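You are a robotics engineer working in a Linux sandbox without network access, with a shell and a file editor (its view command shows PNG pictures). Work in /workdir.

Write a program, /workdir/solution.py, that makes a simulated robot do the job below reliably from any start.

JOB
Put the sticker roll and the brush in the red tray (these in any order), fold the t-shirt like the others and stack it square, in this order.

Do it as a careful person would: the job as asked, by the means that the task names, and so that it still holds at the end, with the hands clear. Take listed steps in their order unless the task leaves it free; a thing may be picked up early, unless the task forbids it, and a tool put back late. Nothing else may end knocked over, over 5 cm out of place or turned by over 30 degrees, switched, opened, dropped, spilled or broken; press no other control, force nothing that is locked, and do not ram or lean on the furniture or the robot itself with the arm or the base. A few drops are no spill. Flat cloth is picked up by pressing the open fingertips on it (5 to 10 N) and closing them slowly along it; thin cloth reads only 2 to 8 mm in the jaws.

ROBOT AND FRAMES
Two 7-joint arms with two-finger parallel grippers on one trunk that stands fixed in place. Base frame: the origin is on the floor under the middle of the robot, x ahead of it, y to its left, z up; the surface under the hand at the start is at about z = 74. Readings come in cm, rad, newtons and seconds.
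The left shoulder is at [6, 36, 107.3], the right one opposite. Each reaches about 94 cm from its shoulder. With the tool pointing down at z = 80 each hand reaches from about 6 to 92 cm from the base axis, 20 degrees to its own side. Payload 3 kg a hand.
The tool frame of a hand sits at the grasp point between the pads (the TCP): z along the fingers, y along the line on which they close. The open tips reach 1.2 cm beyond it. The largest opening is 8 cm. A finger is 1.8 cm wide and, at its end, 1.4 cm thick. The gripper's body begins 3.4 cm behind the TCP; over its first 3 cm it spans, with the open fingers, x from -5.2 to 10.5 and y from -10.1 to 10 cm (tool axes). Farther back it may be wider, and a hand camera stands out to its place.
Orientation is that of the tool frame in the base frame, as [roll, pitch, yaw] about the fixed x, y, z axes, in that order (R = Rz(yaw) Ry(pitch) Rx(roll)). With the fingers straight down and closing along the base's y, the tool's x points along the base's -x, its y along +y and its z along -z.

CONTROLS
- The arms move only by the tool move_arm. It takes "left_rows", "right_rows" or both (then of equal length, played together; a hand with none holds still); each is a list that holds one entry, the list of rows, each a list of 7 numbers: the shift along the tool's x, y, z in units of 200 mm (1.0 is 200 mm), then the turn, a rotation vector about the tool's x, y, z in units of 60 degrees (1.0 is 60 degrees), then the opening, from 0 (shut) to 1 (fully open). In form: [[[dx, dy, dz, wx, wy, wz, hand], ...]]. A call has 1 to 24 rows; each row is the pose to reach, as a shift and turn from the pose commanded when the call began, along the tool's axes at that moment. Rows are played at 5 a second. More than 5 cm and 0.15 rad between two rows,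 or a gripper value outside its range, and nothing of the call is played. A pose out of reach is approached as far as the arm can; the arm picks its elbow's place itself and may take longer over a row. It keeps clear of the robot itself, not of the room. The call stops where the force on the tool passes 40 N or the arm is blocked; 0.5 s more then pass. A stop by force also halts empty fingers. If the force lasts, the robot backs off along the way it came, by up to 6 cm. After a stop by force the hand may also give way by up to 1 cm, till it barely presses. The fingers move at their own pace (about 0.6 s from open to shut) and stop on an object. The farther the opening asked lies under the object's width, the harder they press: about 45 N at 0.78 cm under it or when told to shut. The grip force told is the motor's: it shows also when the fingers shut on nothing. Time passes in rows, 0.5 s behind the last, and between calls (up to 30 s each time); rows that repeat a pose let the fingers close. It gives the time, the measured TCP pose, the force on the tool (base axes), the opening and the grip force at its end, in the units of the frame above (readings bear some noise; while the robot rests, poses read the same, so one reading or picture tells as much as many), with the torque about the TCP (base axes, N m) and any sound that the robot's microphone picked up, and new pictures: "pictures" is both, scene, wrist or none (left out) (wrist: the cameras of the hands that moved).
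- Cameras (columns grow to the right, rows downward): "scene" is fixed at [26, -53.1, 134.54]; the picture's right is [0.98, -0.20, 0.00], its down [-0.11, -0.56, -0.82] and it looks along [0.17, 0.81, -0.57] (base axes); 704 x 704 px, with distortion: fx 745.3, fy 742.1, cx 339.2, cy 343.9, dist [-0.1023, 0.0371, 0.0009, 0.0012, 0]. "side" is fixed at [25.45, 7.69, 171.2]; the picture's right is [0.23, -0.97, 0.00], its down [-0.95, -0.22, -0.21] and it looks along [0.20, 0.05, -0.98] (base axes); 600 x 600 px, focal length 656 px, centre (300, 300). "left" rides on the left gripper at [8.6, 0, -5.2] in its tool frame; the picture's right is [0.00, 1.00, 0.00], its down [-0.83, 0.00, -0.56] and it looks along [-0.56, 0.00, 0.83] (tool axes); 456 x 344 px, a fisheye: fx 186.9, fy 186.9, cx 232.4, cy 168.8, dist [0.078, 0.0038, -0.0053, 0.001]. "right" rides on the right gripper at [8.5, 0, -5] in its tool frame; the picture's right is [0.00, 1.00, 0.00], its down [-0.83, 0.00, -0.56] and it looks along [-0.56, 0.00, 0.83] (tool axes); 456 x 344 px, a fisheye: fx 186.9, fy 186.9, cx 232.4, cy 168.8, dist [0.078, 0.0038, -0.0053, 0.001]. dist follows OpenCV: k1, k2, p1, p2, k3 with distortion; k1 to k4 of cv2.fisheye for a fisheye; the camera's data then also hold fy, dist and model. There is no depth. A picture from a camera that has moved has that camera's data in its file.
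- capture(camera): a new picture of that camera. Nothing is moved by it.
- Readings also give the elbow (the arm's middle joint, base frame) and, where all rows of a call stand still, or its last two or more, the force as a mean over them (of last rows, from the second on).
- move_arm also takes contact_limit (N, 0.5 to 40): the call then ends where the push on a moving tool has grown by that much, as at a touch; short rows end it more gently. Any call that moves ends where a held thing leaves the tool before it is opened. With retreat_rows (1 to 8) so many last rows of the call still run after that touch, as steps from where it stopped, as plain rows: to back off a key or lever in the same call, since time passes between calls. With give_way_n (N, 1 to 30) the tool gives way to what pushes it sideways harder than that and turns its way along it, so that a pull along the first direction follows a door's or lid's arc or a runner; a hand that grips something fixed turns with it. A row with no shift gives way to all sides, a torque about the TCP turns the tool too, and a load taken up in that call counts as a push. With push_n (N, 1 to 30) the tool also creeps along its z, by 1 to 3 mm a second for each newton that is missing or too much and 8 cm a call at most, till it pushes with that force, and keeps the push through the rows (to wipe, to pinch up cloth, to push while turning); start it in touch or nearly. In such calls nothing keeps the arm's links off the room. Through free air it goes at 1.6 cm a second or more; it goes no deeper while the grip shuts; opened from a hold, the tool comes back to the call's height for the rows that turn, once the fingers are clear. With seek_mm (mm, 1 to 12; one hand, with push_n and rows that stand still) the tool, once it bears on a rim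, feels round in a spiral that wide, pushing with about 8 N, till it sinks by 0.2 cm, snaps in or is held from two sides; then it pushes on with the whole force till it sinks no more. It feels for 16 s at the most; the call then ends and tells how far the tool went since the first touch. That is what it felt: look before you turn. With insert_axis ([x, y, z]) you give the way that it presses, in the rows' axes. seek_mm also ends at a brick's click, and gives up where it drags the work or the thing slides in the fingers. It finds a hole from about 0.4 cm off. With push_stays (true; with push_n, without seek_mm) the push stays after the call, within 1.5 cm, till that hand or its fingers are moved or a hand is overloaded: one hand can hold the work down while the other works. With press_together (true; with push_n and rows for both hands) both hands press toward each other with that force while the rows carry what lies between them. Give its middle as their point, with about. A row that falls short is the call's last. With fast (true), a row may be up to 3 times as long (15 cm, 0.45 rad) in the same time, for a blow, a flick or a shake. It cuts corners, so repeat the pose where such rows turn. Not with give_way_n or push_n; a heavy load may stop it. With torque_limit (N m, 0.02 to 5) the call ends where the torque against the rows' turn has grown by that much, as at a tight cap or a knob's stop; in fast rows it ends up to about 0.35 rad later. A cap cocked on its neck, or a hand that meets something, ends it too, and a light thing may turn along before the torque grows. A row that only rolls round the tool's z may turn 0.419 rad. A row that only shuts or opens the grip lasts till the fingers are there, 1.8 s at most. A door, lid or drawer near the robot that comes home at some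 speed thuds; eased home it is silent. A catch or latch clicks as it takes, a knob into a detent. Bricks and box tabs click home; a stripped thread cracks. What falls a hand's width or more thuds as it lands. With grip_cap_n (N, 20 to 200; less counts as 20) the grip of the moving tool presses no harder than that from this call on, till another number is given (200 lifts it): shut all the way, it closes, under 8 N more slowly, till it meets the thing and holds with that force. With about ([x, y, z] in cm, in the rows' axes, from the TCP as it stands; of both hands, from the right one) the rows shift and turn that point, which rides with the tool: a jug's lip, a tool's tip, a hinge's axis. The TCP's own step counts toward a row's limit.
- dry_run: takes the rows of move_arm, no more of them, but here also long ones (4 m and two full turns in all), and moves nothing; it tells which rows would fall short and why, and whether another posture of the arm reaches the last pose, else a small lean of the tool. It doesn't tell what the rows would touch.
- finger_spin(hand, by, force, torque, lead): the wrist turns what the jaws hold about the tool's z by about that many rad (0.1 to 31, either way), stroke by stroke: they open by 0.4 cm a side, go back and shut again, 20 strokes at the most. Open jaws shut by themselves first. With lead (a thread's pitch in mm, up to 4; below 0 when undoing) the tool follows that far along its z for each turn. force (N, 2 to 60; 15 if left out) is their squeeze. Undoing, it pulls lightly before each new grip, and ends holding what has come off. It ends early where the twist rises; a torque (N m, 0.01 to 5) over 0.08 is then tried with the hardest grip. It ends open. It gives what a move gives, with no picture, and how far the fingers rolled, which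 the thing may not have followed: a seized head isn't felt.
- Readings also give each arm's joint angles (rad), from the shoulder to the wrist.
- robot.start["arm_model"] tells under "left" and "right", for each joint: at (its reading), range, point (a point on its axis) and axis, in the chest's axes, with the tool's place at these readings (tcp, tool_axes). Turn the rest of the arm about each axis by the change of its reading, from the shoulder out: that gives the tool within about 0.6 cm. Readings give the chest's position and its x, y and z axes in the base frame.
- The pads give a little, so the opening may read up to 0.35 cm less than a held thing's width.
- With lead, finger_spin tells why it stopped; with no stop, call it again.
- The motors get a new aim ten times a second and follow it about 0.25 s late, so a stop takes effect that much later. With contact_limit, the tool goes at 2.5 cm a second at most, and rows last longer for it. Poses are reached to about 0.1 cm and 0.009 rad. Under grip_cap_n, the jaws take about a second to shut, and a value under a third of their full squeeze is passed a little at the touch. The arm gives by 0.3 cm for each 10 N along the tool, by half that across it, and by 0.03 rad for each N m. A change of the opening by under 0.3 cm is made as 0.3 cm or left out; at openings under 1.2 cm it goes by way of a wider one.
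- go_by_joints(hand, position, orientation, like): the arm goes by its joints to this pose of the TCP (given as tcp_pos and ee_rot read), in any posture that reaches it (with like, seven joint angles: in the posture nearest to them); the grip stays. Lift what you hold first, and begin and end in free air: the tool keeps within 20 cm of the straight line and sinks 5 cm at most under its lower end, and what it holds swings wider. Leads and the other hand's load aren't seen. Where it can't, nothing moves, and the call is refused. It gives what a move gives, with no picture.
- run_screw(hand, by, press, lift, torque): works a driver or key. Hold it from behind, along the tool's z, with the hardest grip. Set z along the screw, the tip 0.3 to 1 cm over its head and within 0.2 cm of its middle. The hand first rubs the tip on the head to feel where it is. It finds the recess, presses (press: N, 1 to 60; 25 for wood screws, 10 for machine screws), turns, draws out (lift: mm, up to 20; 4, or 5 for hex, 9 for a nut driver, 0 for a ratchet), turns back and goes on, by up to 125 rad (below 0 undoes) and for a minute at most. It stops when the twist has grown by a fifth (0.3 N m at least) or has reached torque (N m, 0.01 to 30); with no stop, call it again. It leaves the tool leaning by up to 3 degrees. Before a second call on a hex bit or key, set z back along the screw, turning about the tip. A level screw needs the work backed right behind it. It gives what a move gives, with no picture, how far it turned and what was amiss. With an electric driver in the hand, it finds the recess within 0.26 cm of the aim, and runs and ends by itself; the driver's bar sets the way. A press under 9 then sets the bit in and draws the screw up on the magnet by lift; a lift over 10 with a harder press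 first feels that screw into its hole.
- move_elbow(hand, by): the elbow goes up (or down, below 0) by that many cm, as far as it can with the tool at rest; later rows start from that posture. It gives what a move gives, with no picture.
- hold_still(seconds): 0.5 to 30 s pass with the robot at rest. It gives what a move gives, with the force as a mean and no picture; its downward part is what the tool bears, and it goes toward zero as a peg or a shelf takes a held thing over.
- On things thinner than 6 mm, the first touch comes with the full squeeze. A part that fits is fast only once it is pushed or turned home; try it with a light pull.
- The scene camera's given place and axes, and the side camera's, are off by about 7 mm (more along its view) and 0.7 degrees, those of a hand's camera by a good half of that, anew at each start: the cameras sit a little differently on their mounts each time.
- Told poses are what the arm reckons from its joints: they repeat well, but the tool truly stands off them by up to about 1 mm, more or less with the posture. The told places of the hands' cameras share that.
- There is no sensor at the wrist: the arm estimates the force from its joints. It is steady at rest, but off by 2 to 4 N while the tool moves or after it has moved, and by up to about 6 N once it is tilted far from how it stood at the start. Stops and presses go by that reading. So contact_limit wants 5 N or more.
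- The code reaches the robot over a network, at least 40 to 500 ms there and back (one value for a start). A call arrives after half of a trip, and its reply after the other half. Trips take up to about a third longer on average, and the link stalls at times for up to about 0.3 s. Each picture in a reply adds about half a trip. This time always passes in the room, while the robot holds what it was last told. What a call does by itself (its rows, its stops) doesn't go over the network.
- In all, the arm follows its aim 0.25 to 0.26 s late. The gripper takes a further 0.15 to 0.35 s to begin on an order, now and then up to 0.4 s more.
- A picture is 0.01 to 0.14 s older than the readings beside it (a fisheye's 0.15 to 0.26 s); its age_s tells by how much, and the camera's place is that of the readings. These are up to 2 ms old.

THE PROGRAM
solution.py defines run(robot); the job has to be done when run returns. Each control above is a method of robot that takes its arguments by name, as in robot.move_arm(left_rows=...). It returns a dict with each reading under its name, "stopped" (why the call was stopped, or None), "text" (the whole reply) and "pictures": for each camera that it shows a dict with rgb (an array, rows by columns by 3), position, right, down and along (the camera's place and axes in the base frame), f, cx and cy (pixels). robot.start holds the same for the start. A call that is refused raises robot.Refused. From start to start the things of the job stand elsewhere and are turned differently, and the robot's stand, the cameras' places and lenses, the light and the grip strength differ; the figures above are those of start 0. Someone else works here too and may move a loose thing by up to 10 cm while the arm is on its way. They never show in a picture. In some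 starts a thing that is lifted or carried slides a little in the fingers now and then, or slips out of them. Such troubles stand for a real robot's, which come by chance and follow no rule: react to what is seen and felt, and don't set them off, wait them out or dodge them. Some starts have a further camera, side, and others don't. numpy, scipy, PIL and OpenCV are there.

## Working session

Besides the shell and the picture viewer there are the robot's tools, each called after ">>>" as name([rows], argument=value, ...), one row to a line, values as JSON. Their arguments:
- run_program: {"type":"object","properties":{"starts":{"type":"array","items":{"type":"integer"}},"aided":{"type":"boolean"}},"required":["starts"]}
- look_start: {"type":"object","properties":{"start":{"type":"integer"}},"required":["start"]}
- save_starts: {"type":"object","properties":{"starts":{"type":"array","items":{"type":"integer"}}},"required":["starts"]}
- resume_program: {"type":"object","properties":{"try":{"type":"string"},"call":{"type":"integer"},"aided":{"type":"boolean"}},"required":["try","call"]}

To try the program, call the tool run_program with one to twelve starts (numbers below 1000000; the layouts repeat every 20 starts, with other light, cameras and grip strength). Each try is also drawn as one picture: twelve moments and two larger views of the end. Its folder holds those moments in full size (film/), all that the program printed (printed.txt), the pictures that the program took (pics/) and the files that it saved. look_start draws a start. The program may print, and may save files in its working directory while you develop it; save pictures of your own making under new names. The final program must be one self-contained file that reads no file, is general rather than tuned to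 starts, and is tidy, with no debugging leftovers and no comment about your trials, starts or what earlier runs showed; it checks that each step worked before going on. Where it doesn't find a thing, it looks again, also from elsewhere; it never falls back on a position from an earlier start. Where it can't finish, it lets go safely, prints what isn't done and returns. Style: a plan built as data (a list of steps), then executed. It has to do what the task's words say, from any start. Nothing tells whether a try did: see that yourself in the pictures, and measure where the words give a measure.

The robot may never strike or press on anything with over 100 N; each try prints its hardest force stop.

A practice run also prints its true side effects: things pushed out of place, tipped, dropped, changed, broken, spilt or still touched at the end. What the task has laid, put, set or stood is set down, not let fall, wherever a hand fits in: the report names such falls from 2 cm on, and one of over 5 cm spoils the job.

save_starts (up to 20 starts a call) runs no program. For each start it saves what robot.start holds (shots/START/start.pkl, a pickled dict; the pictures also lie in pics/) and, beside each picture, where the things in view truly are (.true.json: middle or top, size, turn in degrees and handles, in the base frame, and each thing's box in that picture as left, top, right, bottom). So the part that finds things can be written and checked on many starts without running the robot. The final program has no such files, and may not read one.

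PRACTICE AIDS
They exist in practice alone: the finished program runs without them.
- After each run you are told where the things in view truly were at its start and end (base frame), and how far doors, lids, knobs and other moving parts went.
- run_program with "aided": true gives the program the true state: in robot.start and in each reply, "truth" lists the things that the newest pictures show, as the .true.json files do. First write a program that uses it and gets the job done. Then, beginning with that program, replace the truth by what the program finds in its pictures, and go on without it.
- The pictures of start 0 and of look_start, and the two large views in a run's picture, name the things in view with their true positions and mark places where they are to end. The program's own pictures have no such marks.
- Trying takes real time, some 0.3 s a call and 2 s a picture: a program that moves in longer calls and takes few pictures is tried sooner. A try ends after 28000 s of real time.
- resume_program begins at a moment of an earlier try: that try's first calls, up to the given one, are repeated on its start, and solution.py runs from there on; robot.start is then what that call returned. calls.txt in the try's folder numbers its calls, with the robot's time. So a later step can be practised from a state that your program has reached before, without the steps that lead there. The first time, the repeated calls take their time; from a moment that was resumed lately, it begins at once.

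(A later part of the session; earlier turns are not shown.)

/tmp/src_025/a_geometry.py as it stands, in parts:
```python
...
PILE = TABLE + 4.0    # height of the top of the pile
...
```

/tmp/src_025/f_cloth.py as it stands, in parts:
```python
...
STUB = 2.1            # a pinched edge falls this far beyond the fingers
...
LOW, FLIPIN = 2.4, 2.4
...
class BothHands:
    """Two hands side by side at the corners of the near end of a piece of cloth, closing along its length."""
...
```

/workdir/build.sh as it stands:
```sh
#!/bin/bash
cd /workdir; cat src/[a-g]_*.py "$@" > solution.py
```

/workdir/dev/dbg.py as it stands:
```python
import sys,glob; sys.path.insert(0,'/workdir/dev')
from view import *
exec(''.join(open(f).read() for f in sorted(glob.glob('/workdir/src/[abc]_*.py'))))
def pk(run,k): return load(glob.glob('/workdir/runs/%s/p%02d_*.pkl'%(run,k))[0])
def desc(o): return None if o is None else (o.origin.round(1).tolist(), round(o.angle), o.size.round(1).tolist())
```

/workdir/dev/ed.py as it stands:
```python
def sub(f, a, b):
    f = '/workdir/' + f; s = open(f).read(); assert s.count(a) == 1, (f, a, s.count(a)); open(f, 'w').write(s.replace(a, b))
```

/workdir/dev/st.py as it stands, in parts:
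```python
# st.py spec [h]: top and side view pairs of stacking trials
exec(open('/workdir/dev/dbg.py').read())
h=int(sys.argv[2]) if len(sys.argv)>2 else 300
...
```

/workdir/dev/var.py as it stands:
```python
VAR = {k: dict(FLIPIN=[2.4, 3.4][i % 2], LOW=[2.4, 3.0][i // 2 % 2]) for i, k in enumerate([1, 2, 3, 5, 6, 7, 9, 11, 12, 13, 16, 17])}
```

```bash
cd /workdir; cat src/f_cloth.py
```

```text
# ---------------------------------------------------------------- handling cloth

# The inner finger lands `depth` inside the edge. With a tilt, the outer finger is the lower one and scoops.
Pinch = namedtuple("Pinch", "edge outward rotation opening depth tilt")
HELD = 0.06           # jaws that read less than this hold no cloth
TAUT = 0.5            # each hand pulls an edge taut by this much
LAYER = 0.28          # thickness of the flat shirt
STUB = 2.1            # a pinched edge falls this far beyond the fingers
STROKE = 0.45         # fingers that stroke an edge flat pass this far over the cloth
ROLL_OVER = 15.0      # the fold is lifted this high to turn the shirt over
GAP = 4.5             # between the pile and the folded shirt that is lined up behind it
LOW, FLIPIN = 2.4, 2.4
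PULL = 2.0            # a smoothing finger draws the cloth this far
SPREADS = [(-5.5, 4.3, 30), (6.5, 3.7, 0)]    # where it does so: u and v on the pile, and the slant toward the fold


def pinch(arms, pinches, thickness=0.3, push=7):
    """Press the open fingers on the cloth and close them along it, the inner finger staying where it is."""
    def over(hand, height):
        edge, outward, rotation, opening, depth, tilt = pinches[hand]
        rotation = turn(np.cross(UP, level(outward)), tilt * (height < 3)) @ rotation
        return tips_at(hand, edge - outward * (depth - opening / 2), TABLE + thickness + height, rotation, opening)

    arms.travel({hand: over(hand, 5) for hand in pinches})
    for _ in range(3):
        arms.reach({hand: [over(hand, height) for height in (2.5, 1.6, 0.7, 0.3)] for hand in pinches})
        arms.play({hand: [arms.pose(hand)] * 5 for hand in pinches}, push_n=push)
        count = int(np.ceil(4 + 1.1 * max(grip.opening for grip in pinches.values())))
        closing = {}
        for hand, grip in pinches.items():
            position, rotation, opening = arms.pose(hand)
            closing[hand] = [Pose(position - level(grip.outward) * opening / 2 * min(1, k / count), rotation,
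                                  opening * max(0, 1 - (k + 1) / count)) for k in range(count + 2)]
        arms.play(closing, push_n=push)
        pinches = {hand: grip._replace(opening=grip.opening + 1, depth=grip.depth + 1)
                   for hand, grip in pinches.items() if not HELD < arms.width(hand) < 1.6}
        if not pinches:
            return
        arms.move({hand: [Pose(opening=grip.opening), arms.shifted(hand, 2.5 * UP)] for hand, grip in pinches.items()})
    raise Failed("the fingers take up no cloth")


def carry_cloth(arms, ways):
    """Carry pinched cloth, trying the grip on the first stretch, from where it can still be laid back."""
    arms.move({hand: way[:1] for hand, way in ways.items()}, step=3.0)
    if min(arms.width(hand) for hand in ways) < HELD:
        raise Failed("the cloth has slipped out of the fingers")
    arms.move({hand: way[1:] for hand, way in ways.items()}, step=3.0)


def let_go(arms, strokes, opening):
    """Open the hands and stroke the pinched edges flat with the trailing fingers, each along its way at its height."""
    arms.move({hand: Pose(opening=opening) for hand in strokes})
    ways = {}
    for hand, (way, z) in strokes.items():
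        rotation = tool(yaw_of(hand, arms.pose(hand).rotation))
        ways[hand] = [tips_at(hand, arms.tips(hand)[:2] + way * length, z + STROKE + height, rotation)
                      for length, height in ((-0.6, 0), (-0.6, 0), (5, 0), (6, 2), (6, 8))]
    arms.move(ways, step=1.8)
    arms.part()


def slide(arms, frames, top, opening):
    """Press the right hand's open fingers on cloth and take it along through the frames."""
    twist = nearest(0, WRIST["right"] - (frames[0].angle + frames[-1].angle) / 2, 180)

    def pose(frame, z):
        return tips_at("right", frame.origin, z, tool(frame.angle + twist), opening)

    arms.travel({"right": pose(frames[0], top + 3)})
    arms.reach({"right": pose(frames[0], top + 0.3)}, step=1.0)
    arms.play({"right": [arms.pose("right")] * 8}, push_n=5)
    z = arms.tips("right")[2]
    way = [pose(Frame(a.origin + share * (b.origin - a.origin), a.angle + share * (b.angle - a.angle)), z)
           for a, b in zip(frames, frames[1:]) for share in np.linspace(0, 1, 9)[1:]]
    arms.move({"right": way + way[-1:]}, step=2.0, push_n=5)
    arms.move({"right": arms.shifted("right", 6 * UP)})


class BothHands:
    """Two hands side by side at the corners of the near end of a piece of cloth, closing along its length."""

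    def __init__(self, arms, cloth, inset):
        self.arms, self.cloth = arms, cloth
        self.across = {"left": cloth.size[1] / 2 - inset, "right": inset - cloth.size[1] / 2}
        self.rotation = {"left": tool(cloth.angle - 90), "right": tool(cloth.angle + 90)}

    def pose(self, hand, u, z, apart, opening=None):
        v = self.across[hand] + apart * np.sign(self.across[hand])
        return tips_at(hand, self.cloth.world([u, v]), z, self.rotation[hand], opening)

    def pinch(self, thickness, opening, depth, tilt):
        """Take the edge at u = 0. The hands turn while they are still well apart."""
        self.arms.travel({hand: self.pose(hand, 10, CLEAR + 4, 11, opening) for hand in HANDS})
        pinch(self.arms, {hand: Pinch(self.cloth.world([0, self.across[hand]]), -self.cloth.axes[0],
                                      self.rotation[hand], opening, depth, tilt) for hand in HANDS}, thickness)

    def ways(self, path):
        """The ways that take the edge through (u, height) points, holding it taut."""
        return {hand: [self.pose(hand, u, TABLE + height, TAUT * min(1, height / 8 + (k > 0)))
                       for k, (u, height) in enumerate(path)] for hand in HANDS}

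    def let_go(self, opening):
        let_go(self.arms, {hand: (self.cloth.axes[0], TABLE + 5.4 * LAYER) for hand in HANDS}, opening)


# ---------------------------------------------------------------- folding

def centre(cloth):
    return Frame(cloth.world([cloth.size[0] / 2, 0]), cloth.angle, cloth.size)


def see_shirt(job):
    """Measure the shirt from above, or else from higher up. Returns the print, if that shows."""
    near = centre(job.shirt).origin
    z, height = (CLOTH, 118) if job.shirt.size[0] > 0.7 * job.flat[0] else (TABLE + 1.0, 110)
    for shift, rise in (((0, 0), 0), ((-6, -8), 6), ((-6, 8), 6)):
        picture = job.arms.look("right", near + shift, height + rise, left=PARK["left"])
        outline = find_cloth(picture, near, z)
        if outline is not None:
            chest = find_print(picture, outline, z)
            job.outline, job.shirt = outline, cloth_frame(outline, (chest or job.shirt).angle)
            return chest
    raise Failed("the shirt is not to be seen")


def fold_line(job, side):
    """How far from the shirt's axis a side is folded, so that both folds leave the pile's width. The left is first."""
    wanted = np.clip(job.pile.size[1] + 1.0 if job.pile else 0, 0.56 * job.flat[1], 0.58 * job.flat[1])
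    kept = (job.flat[1] + wanted) / 2 + 0.4 if side == LEFT else wanted + 0.3
    return kept - job.shirt.size[1] / 2


def side_grips(job, side):
    """Where each hand takes what still lies beyond the fold line: the place in the shirt's frame and the edge's slant."""
    points, line, grips = job.shirt.local(job.outline) * [1, side], fold_line(job, side), {}
    hem = points[abs(points[:, 0] - 2.6) < 1, 1].max(initial=0)
    if hem > line + 4.5:
        grips["left"] = np.array([2.6, hem]), 0.0
    cuff = find_cuff(points, max(line + 4.5, job.shirt.size[1] / 2 + 2))
    if cuff is not None:
        grips["right"] = cuff[0] + (0.6 if side == LEFT else 0.7) * (cuff[1] - cuff[0]), heading(cuff[1] - cuff[0])
    return grips


def side_is_in(job, side):
    see_shirt(job)
    return not side_grips(job, side)


def fold_side(job, side):
    """Fold one side in: the left hand takes the hem's corner and the right hand the cuff."""
    arms, body, grips = job.arms, job.shirt, side_grips(job, side)
    short = -32 - body.world([0, -body.size[1] / 2])[1]    # the left hand has to reach the right side later
    drag = np.clip(short - 2, 2, 10) if side == LEFT and short > 0.5 and len(grips) == 2 else 0.0
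    under = {"left": 0.0, "right": 0.9 if side == RIGHT else 0.0}    # the second sleeve lands on the first
    pitch = {"left": 10 if side == RIGHT and body.origin[0] < 28 else 0, "right": 0}    # to clear the trunk

    def place(u, v):
        return body.world([u, side * v])

    def outward(slant):
        return unit(body.angle + side * (slant + 90))

    def rotation(hand, slant):
        return tool(body.angle + side * slant, pitch[hand])

    pinch(arms, {hand: Pinch(place(*edge), outward(slant), rotation(hand, slant), 3.0, 3.3, 0)
                 for hand, (edge, slant) in grips.items()})
    ways = {}
    for hand, (_, slant) in grips.items():
        u, v = body.local(arms.tips(hand)) * [1, side]
        line = fold_line(job, side) + 1.1 * (hand == "right")    # a sleeve pulls the shoulder in
        path = [(v + k * (drag + 1), min(3.6, 7 * k), 0) for k in (0.25, 0.5, 0.75, 1.0) if drag]
        for angle in range(60 if drag else 15, 181, 15):
            across, up = (v - line) * unit(angle)
            path.append((drag + line + across, 0.85 * up + (1.4 + under[hand]) * angle / 180, angle / 180))
        ways[hand] = [tips_at(hand, place(u, at), CLOTH + height, rotation(hand, slant * (1 - 2 * done)))
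                      for at, height, done in path]
    carry_cloth(arms, ways)
    job.shirt = Frame(place(0, drag), body.angle, body.size)
    let_go(arms, {hand: (-outward(-slant), TABLE + 3 * LAYER + 0.4 * under[hand])
                  for hand, (_, slant) in grips.items()}, 3.2)


def hem_distance(strip, by):
    """From the right shoulder to the hem's corner, were the strip slid away by so much."""
    return distance(strip.world([by, 2 - strip.size[1] / 2]), SHOULDER["right"])


def hem_is_in_reach(job):
    see_shirt(job)
    return hem_distance(job.shirt, 0) > NEAR - 0.4


def slide_away(job):
    """Slide the strip away from the robot by its collar."""
    strip = job.shirt
    by = np.interp(NEAR + 1.0, [hem_distance(strip, by) for by in range(15)], range(15))
    slide(job.arms, [Frame(strip.world([strip.size[0] - 3.4 + u, 0]), strip.angle) for u in (0, by)], CLOTH, 4.0)


def far_end(picture, strip):
    """Where the middle of the strip's collar end lies while its hem is held up, in the strip's frame."""
    view = TopView(picture, CLOTH + 0.3, 60)
    u, v = strip.local(view.xy[opened(view.teal())]).T
    lying = (abs(v) < 8) & (u < strip.size[0] + 2)
    if lying.sum() < 500:
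        raise Failed("the shirt's other end is not to be seen")
    end = u[lying].max()
    across = v[(abs(v) < 15) & (u > end - 10) & (u < end - 5)]
    return end, np.clip(np.percentile(across, [2, 98]).mean(), -2, 2)


def is_halved(job):
    see_shirt(job)
    return job.shirt.size[0] < 0.62 * job.flat[0]


def fold_in_half(job):
    """Lift the hem, which draws the collar nearer, see where the collar lies and lay the hem on it."""
    arms, strip, hands = job.arms, job.shirt, BothHands(job.arms, job.shirt, 3.2)
    length, width = strip.size
    if length < 0.9 * job.flat[0] or not 0.48 < width / job.flat[1] < 0.7:
        raise Failed(f"the shirt is no smooth strip: it measures {length:.0f} by {width:.0f} cm")
    hands.pinch(0.7, 4.2, 3.4, 6)
    carry_cloth(arms, hands.ways([(3.2, 3.3), (0, 0.55 * length), (0, 0.55 * length)]))
    end, aside = far_end(arms.picture("right"), strip)
    fold, radius = end - length / 2, length / 2 - 3.2
    hands.cloth = Frame(strip.world([0, aside]), strip.angle)
    arc = [(fold + radius * ahead, 2.0 * angle / 90 + 0.9 * radius * up ** 1.3)
           for angle in (15, 30, 45, 60, 70, 80, 86, 90) for up, ahead in [abs(unit(angle))]]
    arms.move(hands.ways([(fold - 4, 0.95 * radius), *arc]), step=3.0)
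    job.shirt = Frame(strip.world([fold, aside]), strip.angle, (length / 2, width))
    hands.let_go(3.6)


def is_face_up(job):
    return see_shirt(job) is not None


def turn_over(job):
    """Take the folded shirt by its fold and roll it over, away from the robot: it lands face up."""
    folded, hands = job.shirt, BothHands(job.arms, job.shirt, FLIPIN)
    back = -6.0    # drawn back first, it stays within reach
    end = back + 2 * folded.size[0] - ROLL_OVER + 1
    hands.pinch(0.9, 4.5, 3.6, 5)
    carry_cloth(job.arms, hands.ways([(3.0, 3.0), (back + 2, 0.75 * ROLL_OVER), (back, ROLL_OVER),
                                      (end - 0.9 * ROLL_OVER - 2, ROLL_OVER), (end, 1.9)]))
    job.shirt = Frame(folded.world([end + STUB, 0]), folded.angle + 180, folded.size)
    hands.let_go(4.0)


# ---------------------------------------------------------------- stacking

def see_pile(job):
    """Measure the pile from straight above."""
    lookouts = [job.shirt.origin * [0, 1] + beside for beside in PILE_SEARCH]
    pile = job.pile
    for _ in range(len(lookouts) + 2):
        if pile is None and not lookouts:
            break
        above = pile.origin if pile else lookouts.pop(0)
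        pile = find_pile(job.arms.look("right", above, 110, left=PARK["left"]), centre(job.shirt).origin)
        if pile and distance(pile.origin, above) < 3:
            job.pile = pile
            return
    raise Failed("the pile is not to be seen")


def lining_up(job):
    """Where the fingers press on the folded shirt, and where that spot has to go."""
    pile, folded, press = job.pile, job.shirt, job.shirt.size[0] / 2 - 3
    return (Frame(folded.world([press, 0]), nearest(folded.angle, pile.angle)),
            Frame(pile.world([pile.size[0] / 2 + GAP + press, 0]), pile.angle))


def is_lined_up(job):
    see_pile(job)
    see_shirt(job)
    start, end = lining_up(job)
    return distance(start.origin, end.origin) < 1.5 and abs(start.angle - end.angle) < 4


def line_up(job):
    """Turn and slide the folded shirt on the table till it lies behind the pile, its fold toward it."""
    start, end = lining_up(job)
    detour = [Frame(start.origin - [4, 0], end.angle), Frame(end.world([0, 23]), end.angle)]
    slide(job.arms, [start, *detour * (distance(start.origin, end.origin) > 23), end], TABLE + 1.3, OPEN)
    job.shirt = Frame(end.world([3 - job.shirt.size[0] / 2, 0]), end.angle, job.shirt.size)


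def see_stack(job):
    """The picture of the pile from above, and the outline of all cloth there."""
    picture = job.arms.look("right", job.pile.origin, 108, left=PARK["left"])
    outline = find_cloth(picture, job.pile.origin, PILE + 1.2)
    if outline is None:
        raise Failed("the pile is not to be seen")
    return picture, outline


def is_stacked(job):
    """No cloth is left where the folded shirt lay, and none hangs far off the pile."""
    picture, outline = see_stack(job)
    view = TopView(picture, TABLE + 1.0)
    left_behind = view.sample(view.teal(), job.shirt.world(grid(range(2, 10), range(-6, 7)))).mean()
    return left_behind < 0.3 and job.pile.outside(outline).max() < 6


def stack(job):
    """Take the folded shirt by its fold and draw it straight onto the pile."""
    arms, pile = job.arms, job.pile
    if see_shirt(job) is None or job.shirt.size[0] > 0.62 * job.flat[0]:
        raise Failed("the folded shirt does not lie by itself, face up")
    folded = job.shirt
    pinch(arms, {"right": Pinch(folded.origin, -folded.axes[0], tool(folded.angle + 90), 4.5, 3.4, 5)}, 0.9, push=8)
    start, edge = pile.local(arms.tips("right"))[0], pile.size[0] / 2
    path = ((start - 0.5, TABLE + 3.5), (edge + 4, PILE + 3), (edge - 3.5, PILE + 3),
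            (edge - 6.5, PILE + LOW), (STUB - edge - 0.7, PILE + LOW))
    carry_cloth(arms, {"right": [tips_at("right", pile.world([u, 0]), z, tool(pile.angle + 90)) for u, z in path]})
    let_go(arms, {"right": (-pile.axes[0], PILE + 5 * LAYER)}, 4.5)


def spread(arms, jaws, side):
    """Press both fingers on the top of the pile; one holds the cloth while the other draws it to that side."""
    def pose(z, apart=0.0):
        return tips_at("right", jaws.world([0, side * apart / 2]), z, tool(jaws.angle), OPEN - PULL + apart)

    arms.reach({"right": pose(PILE + 5.5)})
    arms.reach({"right": pose(PILE + 1.9)}, step=1.2)
    arms.play({"right": [arms.pose("right")] * 6}, push_n=4)
    z = arms.tips("right")[2]
    arms.play({"right": [pose(z, min(apart, PULL)) for apart in np.linspace(0, 1.3 * PULL, 10)]}, push_n=4)
    arms.move({"right": arms.shifted("right", 4.5 * UP)}, step=2.0)


def smooth(job):
    """Draw the pleats that carrying has left out toward the sides."""
    for u, v, slant in SPREADS:
        for side in (RIGHT, LEFT):
            spread(job.arms, Frame(job.pile.world([u, side * v]), job.pile.angle + side * slant), side)
    creased = creased_area(*see_stack(job), PILE + 1.2)
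    if creased > 24:
        raise Failed(f"{creased:.0f} square cm of the top are still creased")


def check_stack(job):
    """The shirt lies face up, in line with the pile and within its edges."""
    pile, (picture, outline) = job.pile, see_stack(job)
    chest = find_print(picture, outline, PILE + 1.2)
    if chest is None:
        raise Failed("the shirt's print does not show")
    skew, over = abs(nearest(chest.angle - pile.angle, 0)), pile.outside(outline).max()
    if skew > 12 or over > 3:
        raise Failed(f"the shirt is turned by {skew:.0f} degrees and juts out by {over:.1f} cm")
```

```bash
cd /workdir; python3 - <<'E'
import sys; sys.path.insert(0,'/workdir/dev')
from ed import sub
sub('src/f_cloth.py', "LOW, FLIPIN = 2.4, 2.4\n", "DRAW = 2.8            # the fold is drawn across the pile this far over its top\n")
sub('src/f_cloth.py', "BothHands(job.arms, job.shirt, FLIPIN)", "BothHands(job.arms, job.shirt, 2.4)")
sub('src/f_cloth.py', "(edge - 6.5, PILE + LOW), (STUB - edge - 0.7, PILE + LOW))", "(edge - 6.5, PILE + DRAW), (STUB - edge - 0.3, PILE + DRAW))")
E
echo "VAR = {}" > dev/var.py; cat dev/hook.py; cat dev/sigs.py | head -20; cat dev/st.py; cat dev/show.py; ls; ls -d */ | head -50
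```

```text
# ---- development hooks
import pickle, inspect
_log = []
_picture, _play, _count = Arms.picture, Arms.play, [0]
def _pic(self, hand):
    reply = self.robot.capture(camera=hand); p = remounted(reply["pictures"][hand], self.mount[hand]); names = [f.function for f in inspect.stack()[1:8]]
    tag = next((n for n in names if n not in ("look", "see_stack", "see_shirt", "<listcomp>")), "x")
    p["truth"] = reply.get("truth")
    _count[0] += 1; pickle.dump(p, open("p%02d_%s.pkl" % (_count[0], tag), "wb")); return p
def _pl(self, poses, **options):
    r = _play(self, poses, **options)
    miss = max(np.linalg.norm(self.pose(h).position - w[-1].position) for h, w in poses.items())
    if (r and "contact_limit" not in options) or (miss > 1.0 + 2 * (inspect.stack()[2].function == "travel") and not r and "push_n" not in options):
        print("SHORT", self.reading["time_s"], r, inspect.stack()[2].function, [(h[0], self.pose(h).position.round().tolist(), w[-1].position.round().tolist()) for h, w in poses.items()])
    _log.append((inspect.stack()[2].function, {k: v for k, v in self.reading.items() if k not in ("pictures", "text")})); pickle.dump(_log, open("log.pickle", "wb"))
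    if "contact_limit" in options and r and self.tips(list(poses)[0])[2] > 75.5: print("touch %.1f" % self.tips(list(poses)[0])[2], end="; ")
    return r
Arms.picture, Arms.play = _pic, _pl
_elbow = Arms.raise_elbow
def _el(self, hand):
    e = self.reading[hand + "_elbow"]; _elbow(self, hand)
    if e != self.reading[hand + "_elbow"]: _log.append(("elbow " + hand, {k: v for k, v in self.reading.items() if k != "pictures"}))
Arms.raise_elbow = _el
def _survey(job):
    survey(job); globals().update(VAR.get(which(job), {})); print(*VAR.get(which(job), {}).values(), end="; ")
PLAN[0] = PLAN[0]._replace(action=_survey)

def side_view(job):
    arms, pile = job.arms, job.pile
    rotation = tool(pile.angle - 90, -35) if pile.angle > 0 else tool(-88, -35)
    arms.travel({"right": Pose(np.array([*pile.world([2, 28]), 88]) - rotation @ CAMERA, rotation, OPEN)})
    arms.picture("right")
PLAN.insert(-1, Step("side view", side_view, ()))


def _wrap(step):
    def check(job, *a):
        r = step.check(job, *a)
        if step.check in (is_halved, is_face_up, is_lined_up, hem_is_in_reach) and r:
            print(step.check.__name__[-5:], round(job.shirt.angle), job.shirt.size.round(1), end="; ")
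        if step.check is is_stacked and r:
            pts = job.pile.local(_last[0]); chest = find_print(_last[1], _last[0], PILE + 1.2)
            creased_area(_last[1], _last[0], PILE + 1.2)
        return r
    return step._replace(check=check) if step.check else step
_last, _ss = [None, None], see_stack
def see_stack(job):
    r = _ss(job); _last[:] = r[::-1]; return r
PLAN[:] = map(_wrap, PLAN)
_cc = carry_cloth
def carry_cloth(arms, ways):
    _cc(arms, ways); print("/".join("%.2f" % arms.width(h) for h in ways), end=" ")

_ca = creased_area
def creased_area(*a):
    r = _ca(*a); print("cr %.0f" % r, end=" "); return r
_cs = check_stack
def _check(job):
    _cs(job); pts = job.pile.local(_last[0]); chest = find_print(_last[1], _last[0], PILE + 1.2)
    print("end", job.pile.local(chest.origin).round(1), round(nearest(chest.angle - job.pile.angle, 0), 1), (pts.max(0) - job.pile.size / 2).round(1), (-pts.min(0) - job.pile.size / 2).round(1), end="; ")
PLAN[:] = [s._replace(action=_check) if s.action is _cs else s for s in PLAN]
LAYOUTS = np.array([[29.9, -8.0, 52.0, 18.7, 54.4, 41.2], [34.9, -23.0, 58.7, 4.5, 59.5, 21.5], [34.9, -23.0, 59.9, 9.0, 64.0, 18.9], [34.9, -18.0, 58.1, 14.9, 74.8, 15.4], [34.9, -23.0, 56.6, 7.9, 59.9, 25.4], [29.9, -23.0, 65.5, 8.5, 53.2, 7.6], [29.9, -8.0, 53.6, 15.4, 62.7, 35.1], [29.9, -13.0, 60.5, 18.6, 65.0, 30.4], [34.9, -18.0, 64.2, 17.0, 65.8, 30.6], [24.9, -18.0, 36.0, 33.6, 55.9, 21.9], [34.9, -8.0, 42.2, 23.0, 63.7, 34.6], [24.9, -13.0, 51.6, 15.4, 48.0, 24.9], [24.9, -23.0, 51.1, 10.7, 46.0, 20.5], [24.9, -13.0, 49.3, 17.8, 49.6, 35.6], [24.9, -23.0, 62.6, 15.5, 52.8, 9.6], [24.9, -18.0, 51.8, 13.8, 49.1, 23.6], [34.9, -23.0, 55.2, 2.1, 64.2, 23.7], [34.9, -13.0, 60.1, 15.4, 62.5, 25.3], [34.9, -23.0, 58.7, 12.9, 56.7, 21.5],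 [24.9, -13.0, 49.4, 16.4, 60.6, 23.5]])
def which(job):
    p = [job.places[n].origin if n in job.places else [np.nan] * 2 for n in ("roll", "brush")]
    return int(np.nansum((LAYOUTS - np.r_[job.shirt.origin, p[0], p[1]]) ** 2 * [5, 5, 1, 1, 1, 1], axis=1).argmin())
# st.py spec [h]: top and side view pairs of stacking trials
exec(open('/workdir/dev/dbg.py').read())
h=int(sys.argv[2]) if len(sys.argv)>2 else 300
ims=[];names=[]
for b in sys.argv[1].split('+'):
  for r in sorted(glob.glob('/workdir/runs/'+b+'_*')):
    for f in sorted(glob.glob(r+'/p*side_view.pkl')):
        k=int(os.path.basename(f)[1:3]); c=load(glob.glob(r+'/p%02d_*.pkl'%(k-1))[0]); p=c['position']
        ims.append(ortho(c,(p[0]-15,p[0]+15,p[1]-15,p[1]+15),z=79.2,ppc=h/30,grid=False)); names.append(r[14:17]+' '+r.split('start')[1])
        c=load(f); im=np.clip(255*(c['rgb']/255.)**.6,0,255).astype('u1'); ims.append(cv2.resize(im[95:225,128:328][::-1,::-1],(h,int(h*.65)),interpolation=cv2.INTER_CUBIC)); ims[-1]=np.pad(ims[-1],((0,h-ims[-1].shape[0]),(0,0),(0,0))); names.append('')
sheet(ims,'/workdir/v/a.jpg',int(sys.argv[3]) if len(sys.argv)>3 else 4,h,names)
import sys; sys.path.insert(0,'/workdir/dev')
from view import *
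# show.py batch[:starts] per_row h pat[#k][:r|:raw],... 
spec, per, h, pats = sys.argv[1], int(sys.argv[2]), int(sys.argv[3]), sys.argv[4].split(',')
runs=[]
for part in spec.split('+'):
    b,_,ss=part.partition(':')
    rs=sorted(glob.glob('/workdir/runs/'+b+'_*'), key=lambda r:int(r.split('start')[1].split('_')[0]))
    runs+=[r for r in rs if not ss or r.split('start')[1] in ss.split(',')]
ims=[];names=[]
for run in runs:
    s=run.split('start')[1]; row=[]
    for n in pats:
        n,_,o=n.partition(':'); n,_,k=n.partition('#')
        fs=sorted(glob.glob(run+'/p*_'+n+'.pkl'), key=lambda f:int(os.path.basename(f)[1:].split('_')[0]))
        try: f=fs[int(k or -1)]
        except IndexError: row.append((None,'')); continue
        c=load(f); p=np.array(c['position']); z=79 if n in('square_up','see_pile','see_stack') else 74.8
        if o=='raw': im=np.clip(255*(c['rgb']/255.)**.75,0,255).astype('u1')[:,56:400]
        else:
            r=float(o or 18); im=ortho(c,(p[0]-r,p[0]+r,p[1]-r,p[1]+r),z=z,ppc=max(6,h/2/r))
        row.append((im,s+' '+os.path.basename(f)[:-4]))
    if all(i is None for i,_ in row): continue
    for im,n in row: ims.append(np.zeros((h,h,3),'u1') if im is None else im); names.append(n)
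sheet(ims,'/workdir/v/a.jpg',per*len(pats),h,names)
build.sh
dev
pics
runs
shots
solution.py
src
start0
v
dev/
pics/
runs/
shots/
src/
start0/
v/
```

```bash
cd /workdir; ./build.sh dev/sigs.py dev/var.py dev/hook.py; python3 -c "import ast;ast.parse(open('solution.py').read())"; cd /tmp/w/r; timeout 500 python3 /workdir/dev/fake2.py 3 2>&1 | tail -8
```

```text
; 0.40/0.40 0.40/0.40 reach 0 [50.2 20.8]; 0.40/0.40 alved 0 [25.2 20.8]; 0.40/0.40 ce_up -180 [25.2 20.8]; ed_up 10 [25.2 20.8]; 0.40 cr 0 cr 0 end [-5.7 -0. ] 0.1 [-0.6 -0.5] [-0.6 -0.5]; Done
== 3 time 321 [('roll', [-4.0, 0.0], 30), ('brush', [3.0, -0.1], 90)]
```

>>> run_program(starts=[200,202,204,205,207,208,210,211,214,215,218,219])

```text
start 200: the program ran to its end; ended at 352 s after 173 calls; force stops 0; side effects: none; picture: runs/026_start200/film.png
truly, at the start (base frame, cm): sticker roll middle [52.0, 18.7, 75.5], turned 73.0 degrees; red tray top [38.0, 28.0, 74.4], turned 90.0 degrees; brush middle [54.4, 41.2, 75.2], turned -155.0 degrees; teal t-shirt middle [55.9, -8.0, 74.2], its own corners (two of the hem, then the upper outer ends) [[29.9, -26.2, 74.2], [29.9, 10.2, 74.3], [68.6, 19.5, 74.3], [68.6, -35.4, 74.3]], the middle of its top edge [78.3, -8.0, 74.2], 100% lying open; red tray middle [38.0, 28.0, 75.5], turned -90.0 degrees; box lid middle [86.0, 44.0, 84.2], turned -86.0 degrees; shoe box middle [86.0, 44.0, 79.8], turned -86.0 degrees
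truly, at the end (base frame, cm): sticker roll middle [38.0, 32.0, 75.9], turned 53.0 degrees; red tray top [38.0, 28.0, 74.4], turned 90.0 degrees; brush middle [37.9, 25.0, 75.6], turned 180.0 degrees; teal t-shirt middle [42.2, -48.9, 79.1], its own corners (two of the hem, then the upper outer ends) [[54.9, -45.4, 79.0], [54.6, -54.3, 79.1], [45.1, -43.2, 79.5], [43.7, -54.8, 79.1]], the middle of its top edge [53.8, -48.9, 79.6], 28% lying open; folded teal t-shirt middle [42.7, -47.9, 77.1], turned -90.0 degrees; red tray middle [38.0, 28.0, 75.5], turned -90.0 degrees; folded teal t-shirt middle [43.6, -47.6, 75.0], turned -92.0 degrees; box lid middle [86.0, 44.0, 84.2], turned -86.0 degrees
; 0.48/0.39 0.42/0.38 reach 0 [49.9 21. ]; 0.67/0.73 alved 2 [24.7 21.4]; 0.76/0.77 ce_up 183 [24.6 20.9]; ed_up -3 [24.9 20.9]; 0.46 cr 38 cr 8 end [-5.3 -0.7] -1.3 [ 1.3 -0.5] [0.7 1.4]; Done

start 202: the program ran to its end; ended at 303 s after 161 calls; force stops 0; side effects: none; picture: runs/026_start202/film.png
truly, at the start (base frame, cm): sticker roll middle [59.9, 9.0, 75.5], turned 88.0 degrees; red tray top [43.0, 13.0, 74.4], turned 90.0 degrees; brush middle [64.0, 18.9, 75.2], turned 26.0 degrees; teal t-shirt middle [60.9, -23.0, 74.2], its own corners (two of the hem, then the upper outer ends) [[34.9, -41.2, 74.2], [34.9, -4.8, 74.3], [73.6, 4.5, 74.3], [73.6, -50.5, 74.3]], the middle of its top edge [83.3, -23.0, 74.2], 100% lying open; box lid middle [91.0, 29.0, 84.2], turned -86.0 degrees; shoe box middle [91.0, 29.0, 79.8], turned -86.0 degrees; red tray middle [43.0, 13.0, 75.5], turned -90.0 degrees
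truly, at the end (base frame, cm): sticker roll middle [43.1, 17.0, 75.9], turned 68.0 degrees; red tray top [43.0, 13.0, 74.4], turned 90.0 degrees; brush middle [43.0, 9.9, 75.6], turned 0.0 degrees; teal t-shirt middle [50.7, -66.6, 79.2], its own corners (two of the hem, then the upper outer ends) [[63.3, -65.3, 78.8], [62.0, -73.2, 79.1], [53.8, -61.1, 79.5], [52.1, -73.3, 79.1]], the middle of its top edge [62.3, -69.7, 78.9], 27% lying open; red tray middle [43.0, 13.0, 75.5], turned -90.0 degrees; folded teal t-shirt middle [51.8, -65.7, 77.1], turned -97.0 degrees; folded teal t-shirt middle [52.8, -66.1, 75.0], turned -100.0 degrees; box lid middle [91.0, 29.0, 84.2], turned -86.0 degrees
; 0.42/0.39 0.39/0.39 reach 1 [50.1 20.4]; 0.39/0.39 alved 0 [25.3 20.4]; 0.60/0.78 ce_up -182 [24.8 20.7]; ed_up -10 [24.1 21.3]; 0.42 cr 43 cr 12 end [-6.  -1.2] -8.7 [ 1.3 -0.1] [1.4 2.1]; Done

start 204: the program ran to its end; ended at 351 s after 179 calls; force stops 0; side effects: none; picture: runs/026_start204/film.png
truly, at the start (base frame, cm): sticker roll middle [56.6, 7.9, 75.5], turned 106.0 degrees; red tray top [43.0, 13.0, 74.4], turned 90.0 degrees; brush middle [59.9, 25.4, 75.2], turned 149.0 degrees; teal t-shirt middle [60.9, -23.0, 74.2], its own corners (two of the hem, then the upper outer ends) [[34.9, -41.2, 74.2], [34.9, -4.8, 74.3], [73.6, 4.5, 74.3], [73.6, -50.4, 74.3]], the middle of its top edge [83.3, -23.0, 74.2], 100% lying open; red tray middle [43.0, 13.0, 75.5], turned -90.0 degrees
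truly, at the end (base frame, cm): sticker roll middle [43.1, 17.0, 75.9], turned 85.0 degrees; red tray top [43.0, 13.0, 74.4], turned 90.0 degrees; brush middle [43.0, 10.0, 75.6], turned -179.0 degrees; teal t-shirt middle [52.5, -66.3, 79.1], its own corners (two of the hem, then the upper outer ends) [[62.9, -58.1, 78.9], [65.9, -67.3, 80.0], [53.8, -60.0, 79.5], [55.8, -70.8, 79.1]], the middle of its top edge [63.7, -63.5, 79.2], 28% lying open; red tray middle [43.0, 13.0, 75.5], turned -90.0 degrees; folded teal t-shirt middle [52.9, -66.1, 77.1], turned -68.0 degrees; folded teal t-shirt middle [53.9, -65.0, 75.0], turned -71.0 degrees; box lid middle [91.0, 29.0, 84.2], turned -86.0 degrees
; 0.35/0.35 0.40/0.37 reach 0 [49.8 20.9]; 0.42/0.68 alved -1 [24.7 21.9]; 0.70/0.84 ce_up 177 [24.7 21.2]; ed_up 23 [24.4 21.5]; 0.37 cr 21 cr 6 end [-5.6 -0.1] -4.8 [1.5 0.5] [0.7 1.2]; Done

start 205: the program ran to its end; ended at 353 s after 170 calls; force stops 0; side effects: none; picture: runs/026_start205/film.png
truly, at the start (base frame, cm): sticker roll middle [65.5, 8.5, 75.5], turned -83.0 degrees; red tray top [38.0, 13.0, 74.4], turned 90.0 degrees; brush middle [53.2, 7.6, 75.2], turned 74.0 degrees; teal t-shirt middle [55.9, -23.0, 74.2], its own corners (two of the hem, then the upper outer ends) [[29.9, -41.2, 74.2], [29.9, -4.8, 74.3], [68.6, 4.5, 74.3], [68.6, -50.5, 74.3]], the middle of its top edge [78.3, -23.0, 74.2], 100% lying open; box lid middle [86.0, 29.0, 84.2], turned -86.0 degrees; red tray middle [38.0, 13.0, 75.5], turned -90.0 degrees; shoe box middle [86.0, 29.0, 79.8], turned -86.0 degrees
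truly, at the end (base frame, cm): sticker roll middle [38.1, 17.1, 75.9], turned -103.0 degrees; red tray top [38.0, 13.0, 74.4], turned 90.0 degrees; brush middle [38.3, 10.3, 75.6], turned 180.0 degrees; teal t-shirt middle [46.8, -65.7, 79.1], its own corners (two of the hem, then the upper outer ends) [[58.5, -60.0, 79.1], [59.7, -69.0, 79.0], [49.3, -59.8, 79.5], [49.6, -70.9, 79.1]], the middle of its top edge [58.6, -65.5, 79.2], 28% lying open; red tray middle [38.0, 13.0, 75.5], turned -90.0 degrees; folded teal t-shirt middle [47.7, -64.8, 77.1], turned -84.0 degrees; folded teal t-shirt middle [49.0, -63.9, 75.0], turned -86.0 degrees; box lid middle [86.0, 29.0, 84.2], turned -86.0 degrees; shoe box middle [86.0, 29.0, 79.8], turned -86.0 degrees
; 0.35/0.35 0.35/0.38 reach -1 [49.8 20.8]; 0.53/0.66 alved 0 [24.6 21.7]; 0.80/0.73 ce_up -180 [24.7 21.2]; ed_up 11 [24.3 21.4]; 0.38 cr 63 cr 8 end [-6.  -0.9] -3.7 [ 1.  -0.4] [1.4 1.9]; Done

start 207: the program ran to its end; ended at 330 s after 179 calls; force stops 0; side effects: none; picture: runs/026_start207/film.png
truly, at the start (base frame, cm): sticker roll middle [60.4, 18.7, 75.5], turned -51.0 degrees; red tray top [38.0, 23.0, 74.4], turned 90.0 degrees; brush middle [65.0, 30.4, 75.2], turned 111.0 degrees; teal t-shirt middle [55.9, -13.0, 74.2], its own corners (two of the hem, then the upper outer ends) [[29.9, -31.2, 74.2], [29.9, 5.2, 74.3], [68.6, 14.5, 74.3], [68.6, -40.4, 74.3]], the middle of its top edge [78.3, -13.0, 74.2], 100% lying open; red tray middle [38.0, 23.0, 75.5], turned -90.0 degrees; box lid middle [86.0, 39.0, 84.2], turned -86.0 degrees
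truly, at the end (base frame, cm): sticker roll middle [38.2, 19.9, 75.9], turned -71.0 degrees; red tray top [38.0, 23.0, 74.4], turned 90.0 degrees; brush middle [38.2, 26.0, 75.6], turned 179.0 degrees; teal t-shirt middle [51.8, -57.1, 79.1], its own corners (two of the hem, then the upper outer ends) [[60.1, -47.8, 79.1], [65.7, -56.9, 78.9], [51.7, -51.0, 79.5], [56.4, -61.6, 79.1]], the middle of its top edge [63.1, -53.0, 78.9], 29% lying open; red tray middle [38.0, 23.0, 75.5], turned -90.0 degrees; folded teal t-shirt middle [52.1, -56.1, 77.1], turned -64.0 degrees; folded teal t-shirt middle [53.0, -55.2, 75.0], turned -66.0 degrees; box lid middle [86.0, 39.0, 84.2], turned -86.0 degrees
; 0.38/0.31 0.32/0.32 reach 0 [49.8 21. ]; 0.45/0.50 alved 2 [24.9 21.4]; 0.72/0.77 ce_up -179 [24.8 21.3]; ed_up 27 [24.9 21.6]; 0.36 cr 34 cr 10 end [-5.3 -0.8] -4.7 [ 0.9 -0.1] [0.9 1.8]; Done

start 208: the program ran to its end; ended at 407 s after 180 calls; force stops 0; side effects: none; picture: runs/026_start208/film.png
truly, at the start (base frame, cm): sticker roll middle [64.2, 16.9, 75.5], turned 45.0 degrees; red tray top [43.0, 18.0, 74.4], turned 90.0 degrees; brush middle [65.8, 30.5, 75.2], turned -131.0 degrees; teal t-shirt middle [60.9, -18.0, 74.2], its own corners (two of the hem, then the upper outer ends) [[34.9, -36.2, 74.2], [34.9, 0.2, 74.3], [73.6, 9.5, 74.3], [73.6, -45.5, 74.3]], the middle of its top edge [83.3, -18.0, 74.2], 100% lying open; red tray middle [43.0, 18.0, 75.5], turned -90.0 degrees; box lid middle [91.0, 34.0, 84.2], turned -86.0 degrees; shoe box middle [91.0, 34.0, 79.8], turned -86.0 degrees
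truly, at the end (base frame, cm): sticker roll middle [43.1, 20.9, 75.9], turned 23.0 degrees; red tray top [43.0, 18.0, 74.4], turned 90.0 degrees; brush middle [42.8, 15.0, 75.6], turned 180.0 degrees; teal t-shirt middle [52.8, -58.2, 79.1], its own corners (two of the hem, then the upper outer ends) [[64.5, -53.5, 79.1], [65.1, -61.8, 79.1], [55.5, -52.0, 79.5], [55.5, -63.7, 79.1]], the middle of its top edge [64.8, -58.3, 79.1], 28% lying open; red tray middle [43.0, 18.0, 75.5], turned -90.0 degrees; folded teal t-shirt middle [53.2, -58.3, 77.1], turned -87.0 degrees; folded teal t-shirt middle [54.6, -57.6, 75.0], turned -89.0 degrees; box lid middle [91.0, 34.0, 84.2], turned -86.0 degrees
; 0.39/0.37 0.38/0.39 reach 0 [49.7 20.8]; 0.51/0.63 alved 0 [24.5 21.5]; 0.79/0.74 ce_up -182 [25.2 20.9]; ed_up 4 [24.3 21.1]; 0.45 cr 19 cr 5 end [-5.3 -0.1] -2.7 [1.4 0.3] [1.  0.5]; Done

start 210: the program ran to its end; ended at 327 s after 164 calls; force stops 0; side effects: none; picture: runs/026_start210/film.png
truly, at the start (base frame, cm): sticker roll middle [42.2, 23.0, 75.5], turned 29.0 degrees; red tray top [48.8, 38.5, 74.4], turned 79.0 degrees; brush middle [63.7, 34.6, 75.2], turned 157.0 degrees; teal t-shirt middle [60.9, -8.0, 74.2], its own corners (two of the hem, then the upper outer ends) [[34.9, -26.2, 74.2], [34.9, 10.2, 74.3], [73.6, 19.5, 74.3], [73.6, -35.5, 74.3]], the middle of its top edge [83.3, -8.0, 74.2], 100% lying open; red tray middle [48.8, 38.5, 75.5], turned -101.0 degrees
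truly, at the end (base frame, cm): sticker roll middle [49.4, 41.3, 75.9], turned 13.0 degrees; red tray top [48.8, 38.5, 74.4], turned 79.0 degrees; brush middle [48.3, 35.4, 75.6], turned 169.0 degrees; teal t-shirt middle [57.0, -50.1, 79.1], its own corners (two of the hem, then the upper outer ends) [[69.2, -43.7, 78.7], [69.5, -53.9, 78.7], [60.5, -47.7, 79.1], [59.1, -56.4, 79.1]], the middle of its top edge [68.9, -47.8, 79.1], 28% lying open; folded teal t-shirt middle [56.5, -50.0, 77.1], turned -90.0 degrees; red tray middle [48.8, 38.5, 75.5], turned -101.0 degrees; folded teal t-shirt middle [57.8, -49.6, 75.0], turned -92.0 degrees
; 0.40/0.32 0.34/0.38 reach 0 [49.5 20.8]; 0.67/0.65 alved 3 [24.4 21.6]; 0.74/0.74 ce_up 186 [25.  21.1]; ed_up -3 [24.5 21.3]; 0.34 cr 59 cr 11 end [-4.7  0.4] 4.3 [1.9 0.9] [0.3 0.3]; Done

start 211: the program ran to its end; ended at 350 s after 181 calls; force stops 0; side effects: none; picture: runs/026_start211/film.png
truly, at the start (base frame, cm): sticker roll middle [51.6, 15.4, 75.5], turned 71.0 degrees; red tray top [33.0, 23.0, 74.4], turned 90.0 degrees; brush middle [48.0, 24.9, 75.2], turned -17.0 degrees; teal t-shirt middle [50.9, -13.0, 74.2], its own corners (two of the hem, then the upper outer ends) [[24.9, -31.2, 74.2], [24.9, 5.2, 74.3], [63.6, 14.5, 74.3], [63.6, -40.4, 74.3]], the middle of its top edge [73.3, -13.0, 74.2], 100% lying open; box lid middle [81.0, 39.0, 84.2], turned -86.0 degrees; red tray middle [33.0, 23.0, 75.5], turned -90.0 degrees; shoe box middle [81.0, 39.0, 79.8], turned -86.0 degrees
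truly, at the end (base frame, cm): sticker roll middle [33.4, 26.2, 75.9], turned 50.0 degrees; red tray top [33.0, 23.0, 74.4], turned 90.0 degrees; brush middle [33.3, 20.1, 75.6], turned 1.0 degrees; teal t-shirt middle [37.2, -53.5, 79.1], its own corners (two of the hem, then the upper outer ends) [[49.8, -47.1, 77.4], [50.4, -56.1, 78.5], [38.6, -47.2, 79.5], [39.5, -59.4, 79.2]], the middle of its top edge [48.3, -54.9, 79.1], 29% lying open; red tray middle [33.0, 23.0, 75.5], turned -90.0 degrees; folded teal t-shirt middle [36.6, -52.9, 77.1], turned -85.0 degrees; folded teal t-shirt middle [38.4, -52.0, 75.0], turned -87.0 degrees; box lid middle [81.0, 39.0, 84.2], turned -86.0 degrees; shoe box middle [81.0, 39.0, 79.8], turned -86.0 degrees
; touch 76.4; Trying to put the brush in the tray: the fingers meet something on their way down
touch 75.6; 0.44/0.48 0.31/0.44 reach -1 [49.5 21.1]; 0.54/0.37 alved -3 [24.8 21.9]; 0.71/0.71 ce_up 178 [24.5 21.1]; ed_up 9 [24.4 21.4]; 0.48 cr 31 cr 21 end [-5.8 -0.9] -9.0 [1.5 0.1] [0.3 1.7]; Done

start 214: the program ran to its end; ended at 362 s after 193 calls; force stops 0; side effects: none; picture: runs/026_start214/film.png
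truly, at the start (base frame, cm): sticker roll middle [62.6, 15.5, 75.5], turned -146.0 degrees; red tray top [36.5, 17.7, 74.4], turned 2.0 degrees; brush middle [52.8, 9.6, 75.2], turned 4.0 degrees; teal t-shirt middle [50.9, -23.0, 74.2], its own corners (two of the hem, then the upper outer ends) [[24.9, -41.2, 74.2], [24.9, -4.8, 74.3], [63.6, 4.5, 74.3], [63.6, -50.4, 74.3]], the middle of its top edge [73.3, -23.0, 74.2], 100% lying open; box lid middle [81.0, 29.0, 84.2], turned -86.0 degrees; red tray middle [36.5, 17.7, 75.5], turned -178.0 degrees; shoe box middle [81.0, 29.0, 79.8], turned -86.0 degrees
truly, at the end (base frame, cm): sticker roll middle [32.3, 17.3, 75.9], turned -144.0 degrees; red tray top [36.5, 17.7, 74.4], turned 2.0 degrees; brush middle [39.3, 17.2, 75.6], turned -89.0 degrees; teal t-shirt middle [43.6, -64.2, 79.1], its own corners (two of the hem, then the upper outer ends) [[56.1, -60.3, 78.7], [55.8, -69.1, 78.7], [46.3, -58.2, 79.5], [45.0, -70.2, 79.1]], the middle of its top edge [55.5, -65.0, 79.3], 28% lying open; red tray middle [36.5, 17.7, 75.5], turned -178.0 degrees; box lid middle [81.0, 29.0, 84.2], turned -86.0 degrees; folded teal t-shirt middle [43.4, -64.0, 77.1], turned -94.0 degrees; folded teal t-shirt middle [45.4, -64.2, 75.0], turned -96.0 degrees; shoe box middle [81.0, 29.0, 79.8], turned -86.0 degrees
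; touch 75.5; 0.27/0.49 0.30/0.38 reach -1 [49.4 21. ]; 0.61/0.53 alved 0 [24.7 21.7]; 0.76/0.68 ce_up -183 [24.8 21. ]; ed_up -3 [24.2 21.3]; 0.42 cr 26 cr 11 end [-5.8 -0. ] -0.1 [0.7 0.2] [1.  0.1]; Done

start 215: the program ran to its end; ended at 384 s after 185 calls; force stops 0; side effects: none; picture: runs/026_start215/film.png
truly, at the start (base frame, cm): sticker roll middle [51.8, 13.8, 75.5], turned 76.0 degrees; red tray top [33.0, 18.0, 74.4], turned 90.0 degrees; brush middle [49.1, 23.6, 75.2], turned -79.0 degrees; teal t-shirt middle [50.9, -18.0, 74.2], its own corners (two of the hem, then the upper outer ends) [[24.9, -36.2, 74.2], [24.9, 0.2, 74.3], [63.6, 9.5, 74.3], [63.6, -45.4, 74.3]], the middle of its top edge [73.3, -18.0, 74.2], 100% lying open; red tray middle [33.0, 18.0, 75.5], turned -90.0 degrees; box lid middle [81.0, 34.0, 84.2], turned -86.0 degrees
truly, at the end (base frame, cm): sticker roll middle [33.1, 20.6, 75.9], turned 56.0 degrees; red tray top [33.0, 18.0, 74.4], turned 90.0 degrees; brush middle [33.2, 14.9, 75.6], turned 0.0 degrees; teal t-shirt middle [39.1, -61.1, 79.1], its own corners (two of the hem, then the upper outer ends) [[51.6, -59.6, 78.8], [50.3, -67.2, 79.1], [43.3, -55.9, 79.8], [39.2, -67.0, 79.1]], the middle of its top edge [50.1, -65.3, 79.0], 28% lying open; red tray middle [33.0, 18.0, 75.5], turned -90.0 degrees; folded teal t-shirt middle [39.3, -59.5, 77.1], turned -101.0 degrees; folded teal t-shirt middle [40.9, -60.3, 75.0], turned -101.0 degrees; box lid middle [81.0, 34.0, 84.2], turned -86.0 degrees; shoe box middle [81.0, 34.0, 79.8], turned -86.0 degrees
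; 0.31/0.34 0.26/0.34 reach 2 [49.5 20.7]; 0.42/0.65 alved 1 [24.8 21.3]; 0.78/0.70 ce_up 176 [24.5 21.1]; ed_up -10 [24.2 21.4]; 0.36 cr 34 cr 13 Trying to have it lie square: the shirt is turned by 9 degrees and juts out by 3.1 cm
Not done: have it lie square

start 218: the program ran to its end; ended at 375 s after 168 calls; force stops 0; side effects: none; picture: runs/026_start218/film.png
truly, at the start (base frame, cm): sticker roll middle [58.7, 12.9, 75.5], turned -162.0 degrees; red tray top [43.0, 13.0, 74.4], turned 90.0 degrees; brush middle [56.7, 21.5, 75.2], turned -14.0 degrees; teal t-shirt middle [60.9, -23.0, 74.2], its own corners (two of the hem, then the upper outer ends) [[34.9, -41.2, 74.2], [34.9, -4.8, 74.3], [73.6, 4.5, 74.3], [73.6, -50.5, 74.3]], the middle of its top edge [83.3, -23.0, 74.2], 100% lying open; red tray middle [43.0, 13.0, 75.5], turned -90.0 degrees
truly, at the end (base frame, cm): sticker roll middle [43.2, 10.1, 75.9], turned 178.0 degrees; red tray top [43.0, 13.0, 74.4], turned 90.0 degrees; brush middle [43.0, 15.9, 75.6], turned 0.0 degrees; teal t-shirt middle [51.8, -63.6, 79.1], its own corners (two of the hem, then the upper outer ends) [[64.2, -61.2, 79.0], [63.4, -69.2, 79.1], [55.4, -57.5, 79.6], [53.0, -69.9, 79.1]], the middle of its top edge [63.3, -65.6, 79.5], 27% lying open; red tray middle [43.0, 13.0, 75.5], turned -90.0 degrees; folded teal t-shirt middle [51.8, -63.0, 77.1], turned -98.0 degrees; folded teal t-shirt middle [53.1, -63.5, 75.0], turned -100.0 degrees; box lid middle [91.0, 29.0, 84.2], turned -86.0 degrees
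; 0.37/0.37 0.35/0.41 reach 0 [49.7 20.8]; 0.46/0.69 alved 1 [24.8 21.4]; 0.78/0.85 ce_up -177 [25.4 20.8]; ed_up -10 [24.4 21.1]; 0.48 cr 19 cr 5 end [-5.2 -0.4] -1.0 [ 1.3 -0.3] [0.7 0.6]; Done

start 219: the program ran to its end; ended at 361 s after 180 calls; force stops 0; side effects: none; picture: runs/026_start219/film.png
truly, at the start (base frame, cm): sticker roll middle [49.4, 16.4, 75.5], turned 40.0 degrees; red tray top [33.0, 23.0, 74.4], turned 90.0 degrees; brush middle [60.6, 23.5, 75.2], turned 156.0 degrees; teal t-shirt middle [50.9, -13.0, 74.2], its own corners (two of the hem, then the upper outer ends) [[24.9, -31.2, 74.2], [24.9, 5.2, 74.3], [63.6, 14.5, 74.3], [63.6, -40.4, 74.3]], the middle of its top edge [73.3, -13.0, 74.2], 100% lying open; red tray middle [33.0, 23.0, 75.5], turned -90.0 degrees; box lid middle [81.0, 39.0, 84.2], turned -86.0 degrees; shoe box middle [81.0, 39.0, 79.8], turned -86.0 degrees
truly, at the end (base frame, cm): sticker roll middle [33.0, 25.3, 75.9], turned 19.0 degrees; red tray top [33.0, 23.0, 74.4], turned 90.0 degrees; brush middle [33.2, 19.9, 75.6], turned -180.0 degrees; teal t-shirt middle [38.9, -53.2, 79.1], its own corners (two of the hem, then the upper outer ends) [[50.2, -46.3, 78.9], [51.6, -55.4, 79.2], [42.0, -48.1, 79.5], [41.9, -58.9, 79.1]], the middle of its top edge [50.7, -52.3, 78.9], 28% lying open; red tray middle [33.0, 23.0, 75.5], turned -90.0 degrees; folded teal t-shirt middle [40.4, -51.5, 75.0], turned -82.0 degrees; box lid middle [81.0, 39.0, 84.2], turned -86.0 degrees; shoe box middle [81.0, 39.0, 79.8], turned -86.0 degrees
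; touch 75.5; 0.46/0.31 0.36/0.34 reach 1 [49.6 20.9]; 0.49/0.36 alved 2 [24.8 21.5]; 0.68/0.59 ce_up -178 [24.4 20.9]; ed_up 12 [24.5 21.2]; 0.46 cr 18 cr 19 end [-5.  -0.2] -4.6 [1.5 0.1] [0.6 0.9]; Done
```

```bash
cd /workdir; python3 dev/show.py 026 2 250 is_lined_up#-1:17,is_stacked#-1:16,check_stack#-1:16; cp v/a.jpg v/b.jpg; python3 dev/st.py 026 250 6
```

```text
(no output)
```

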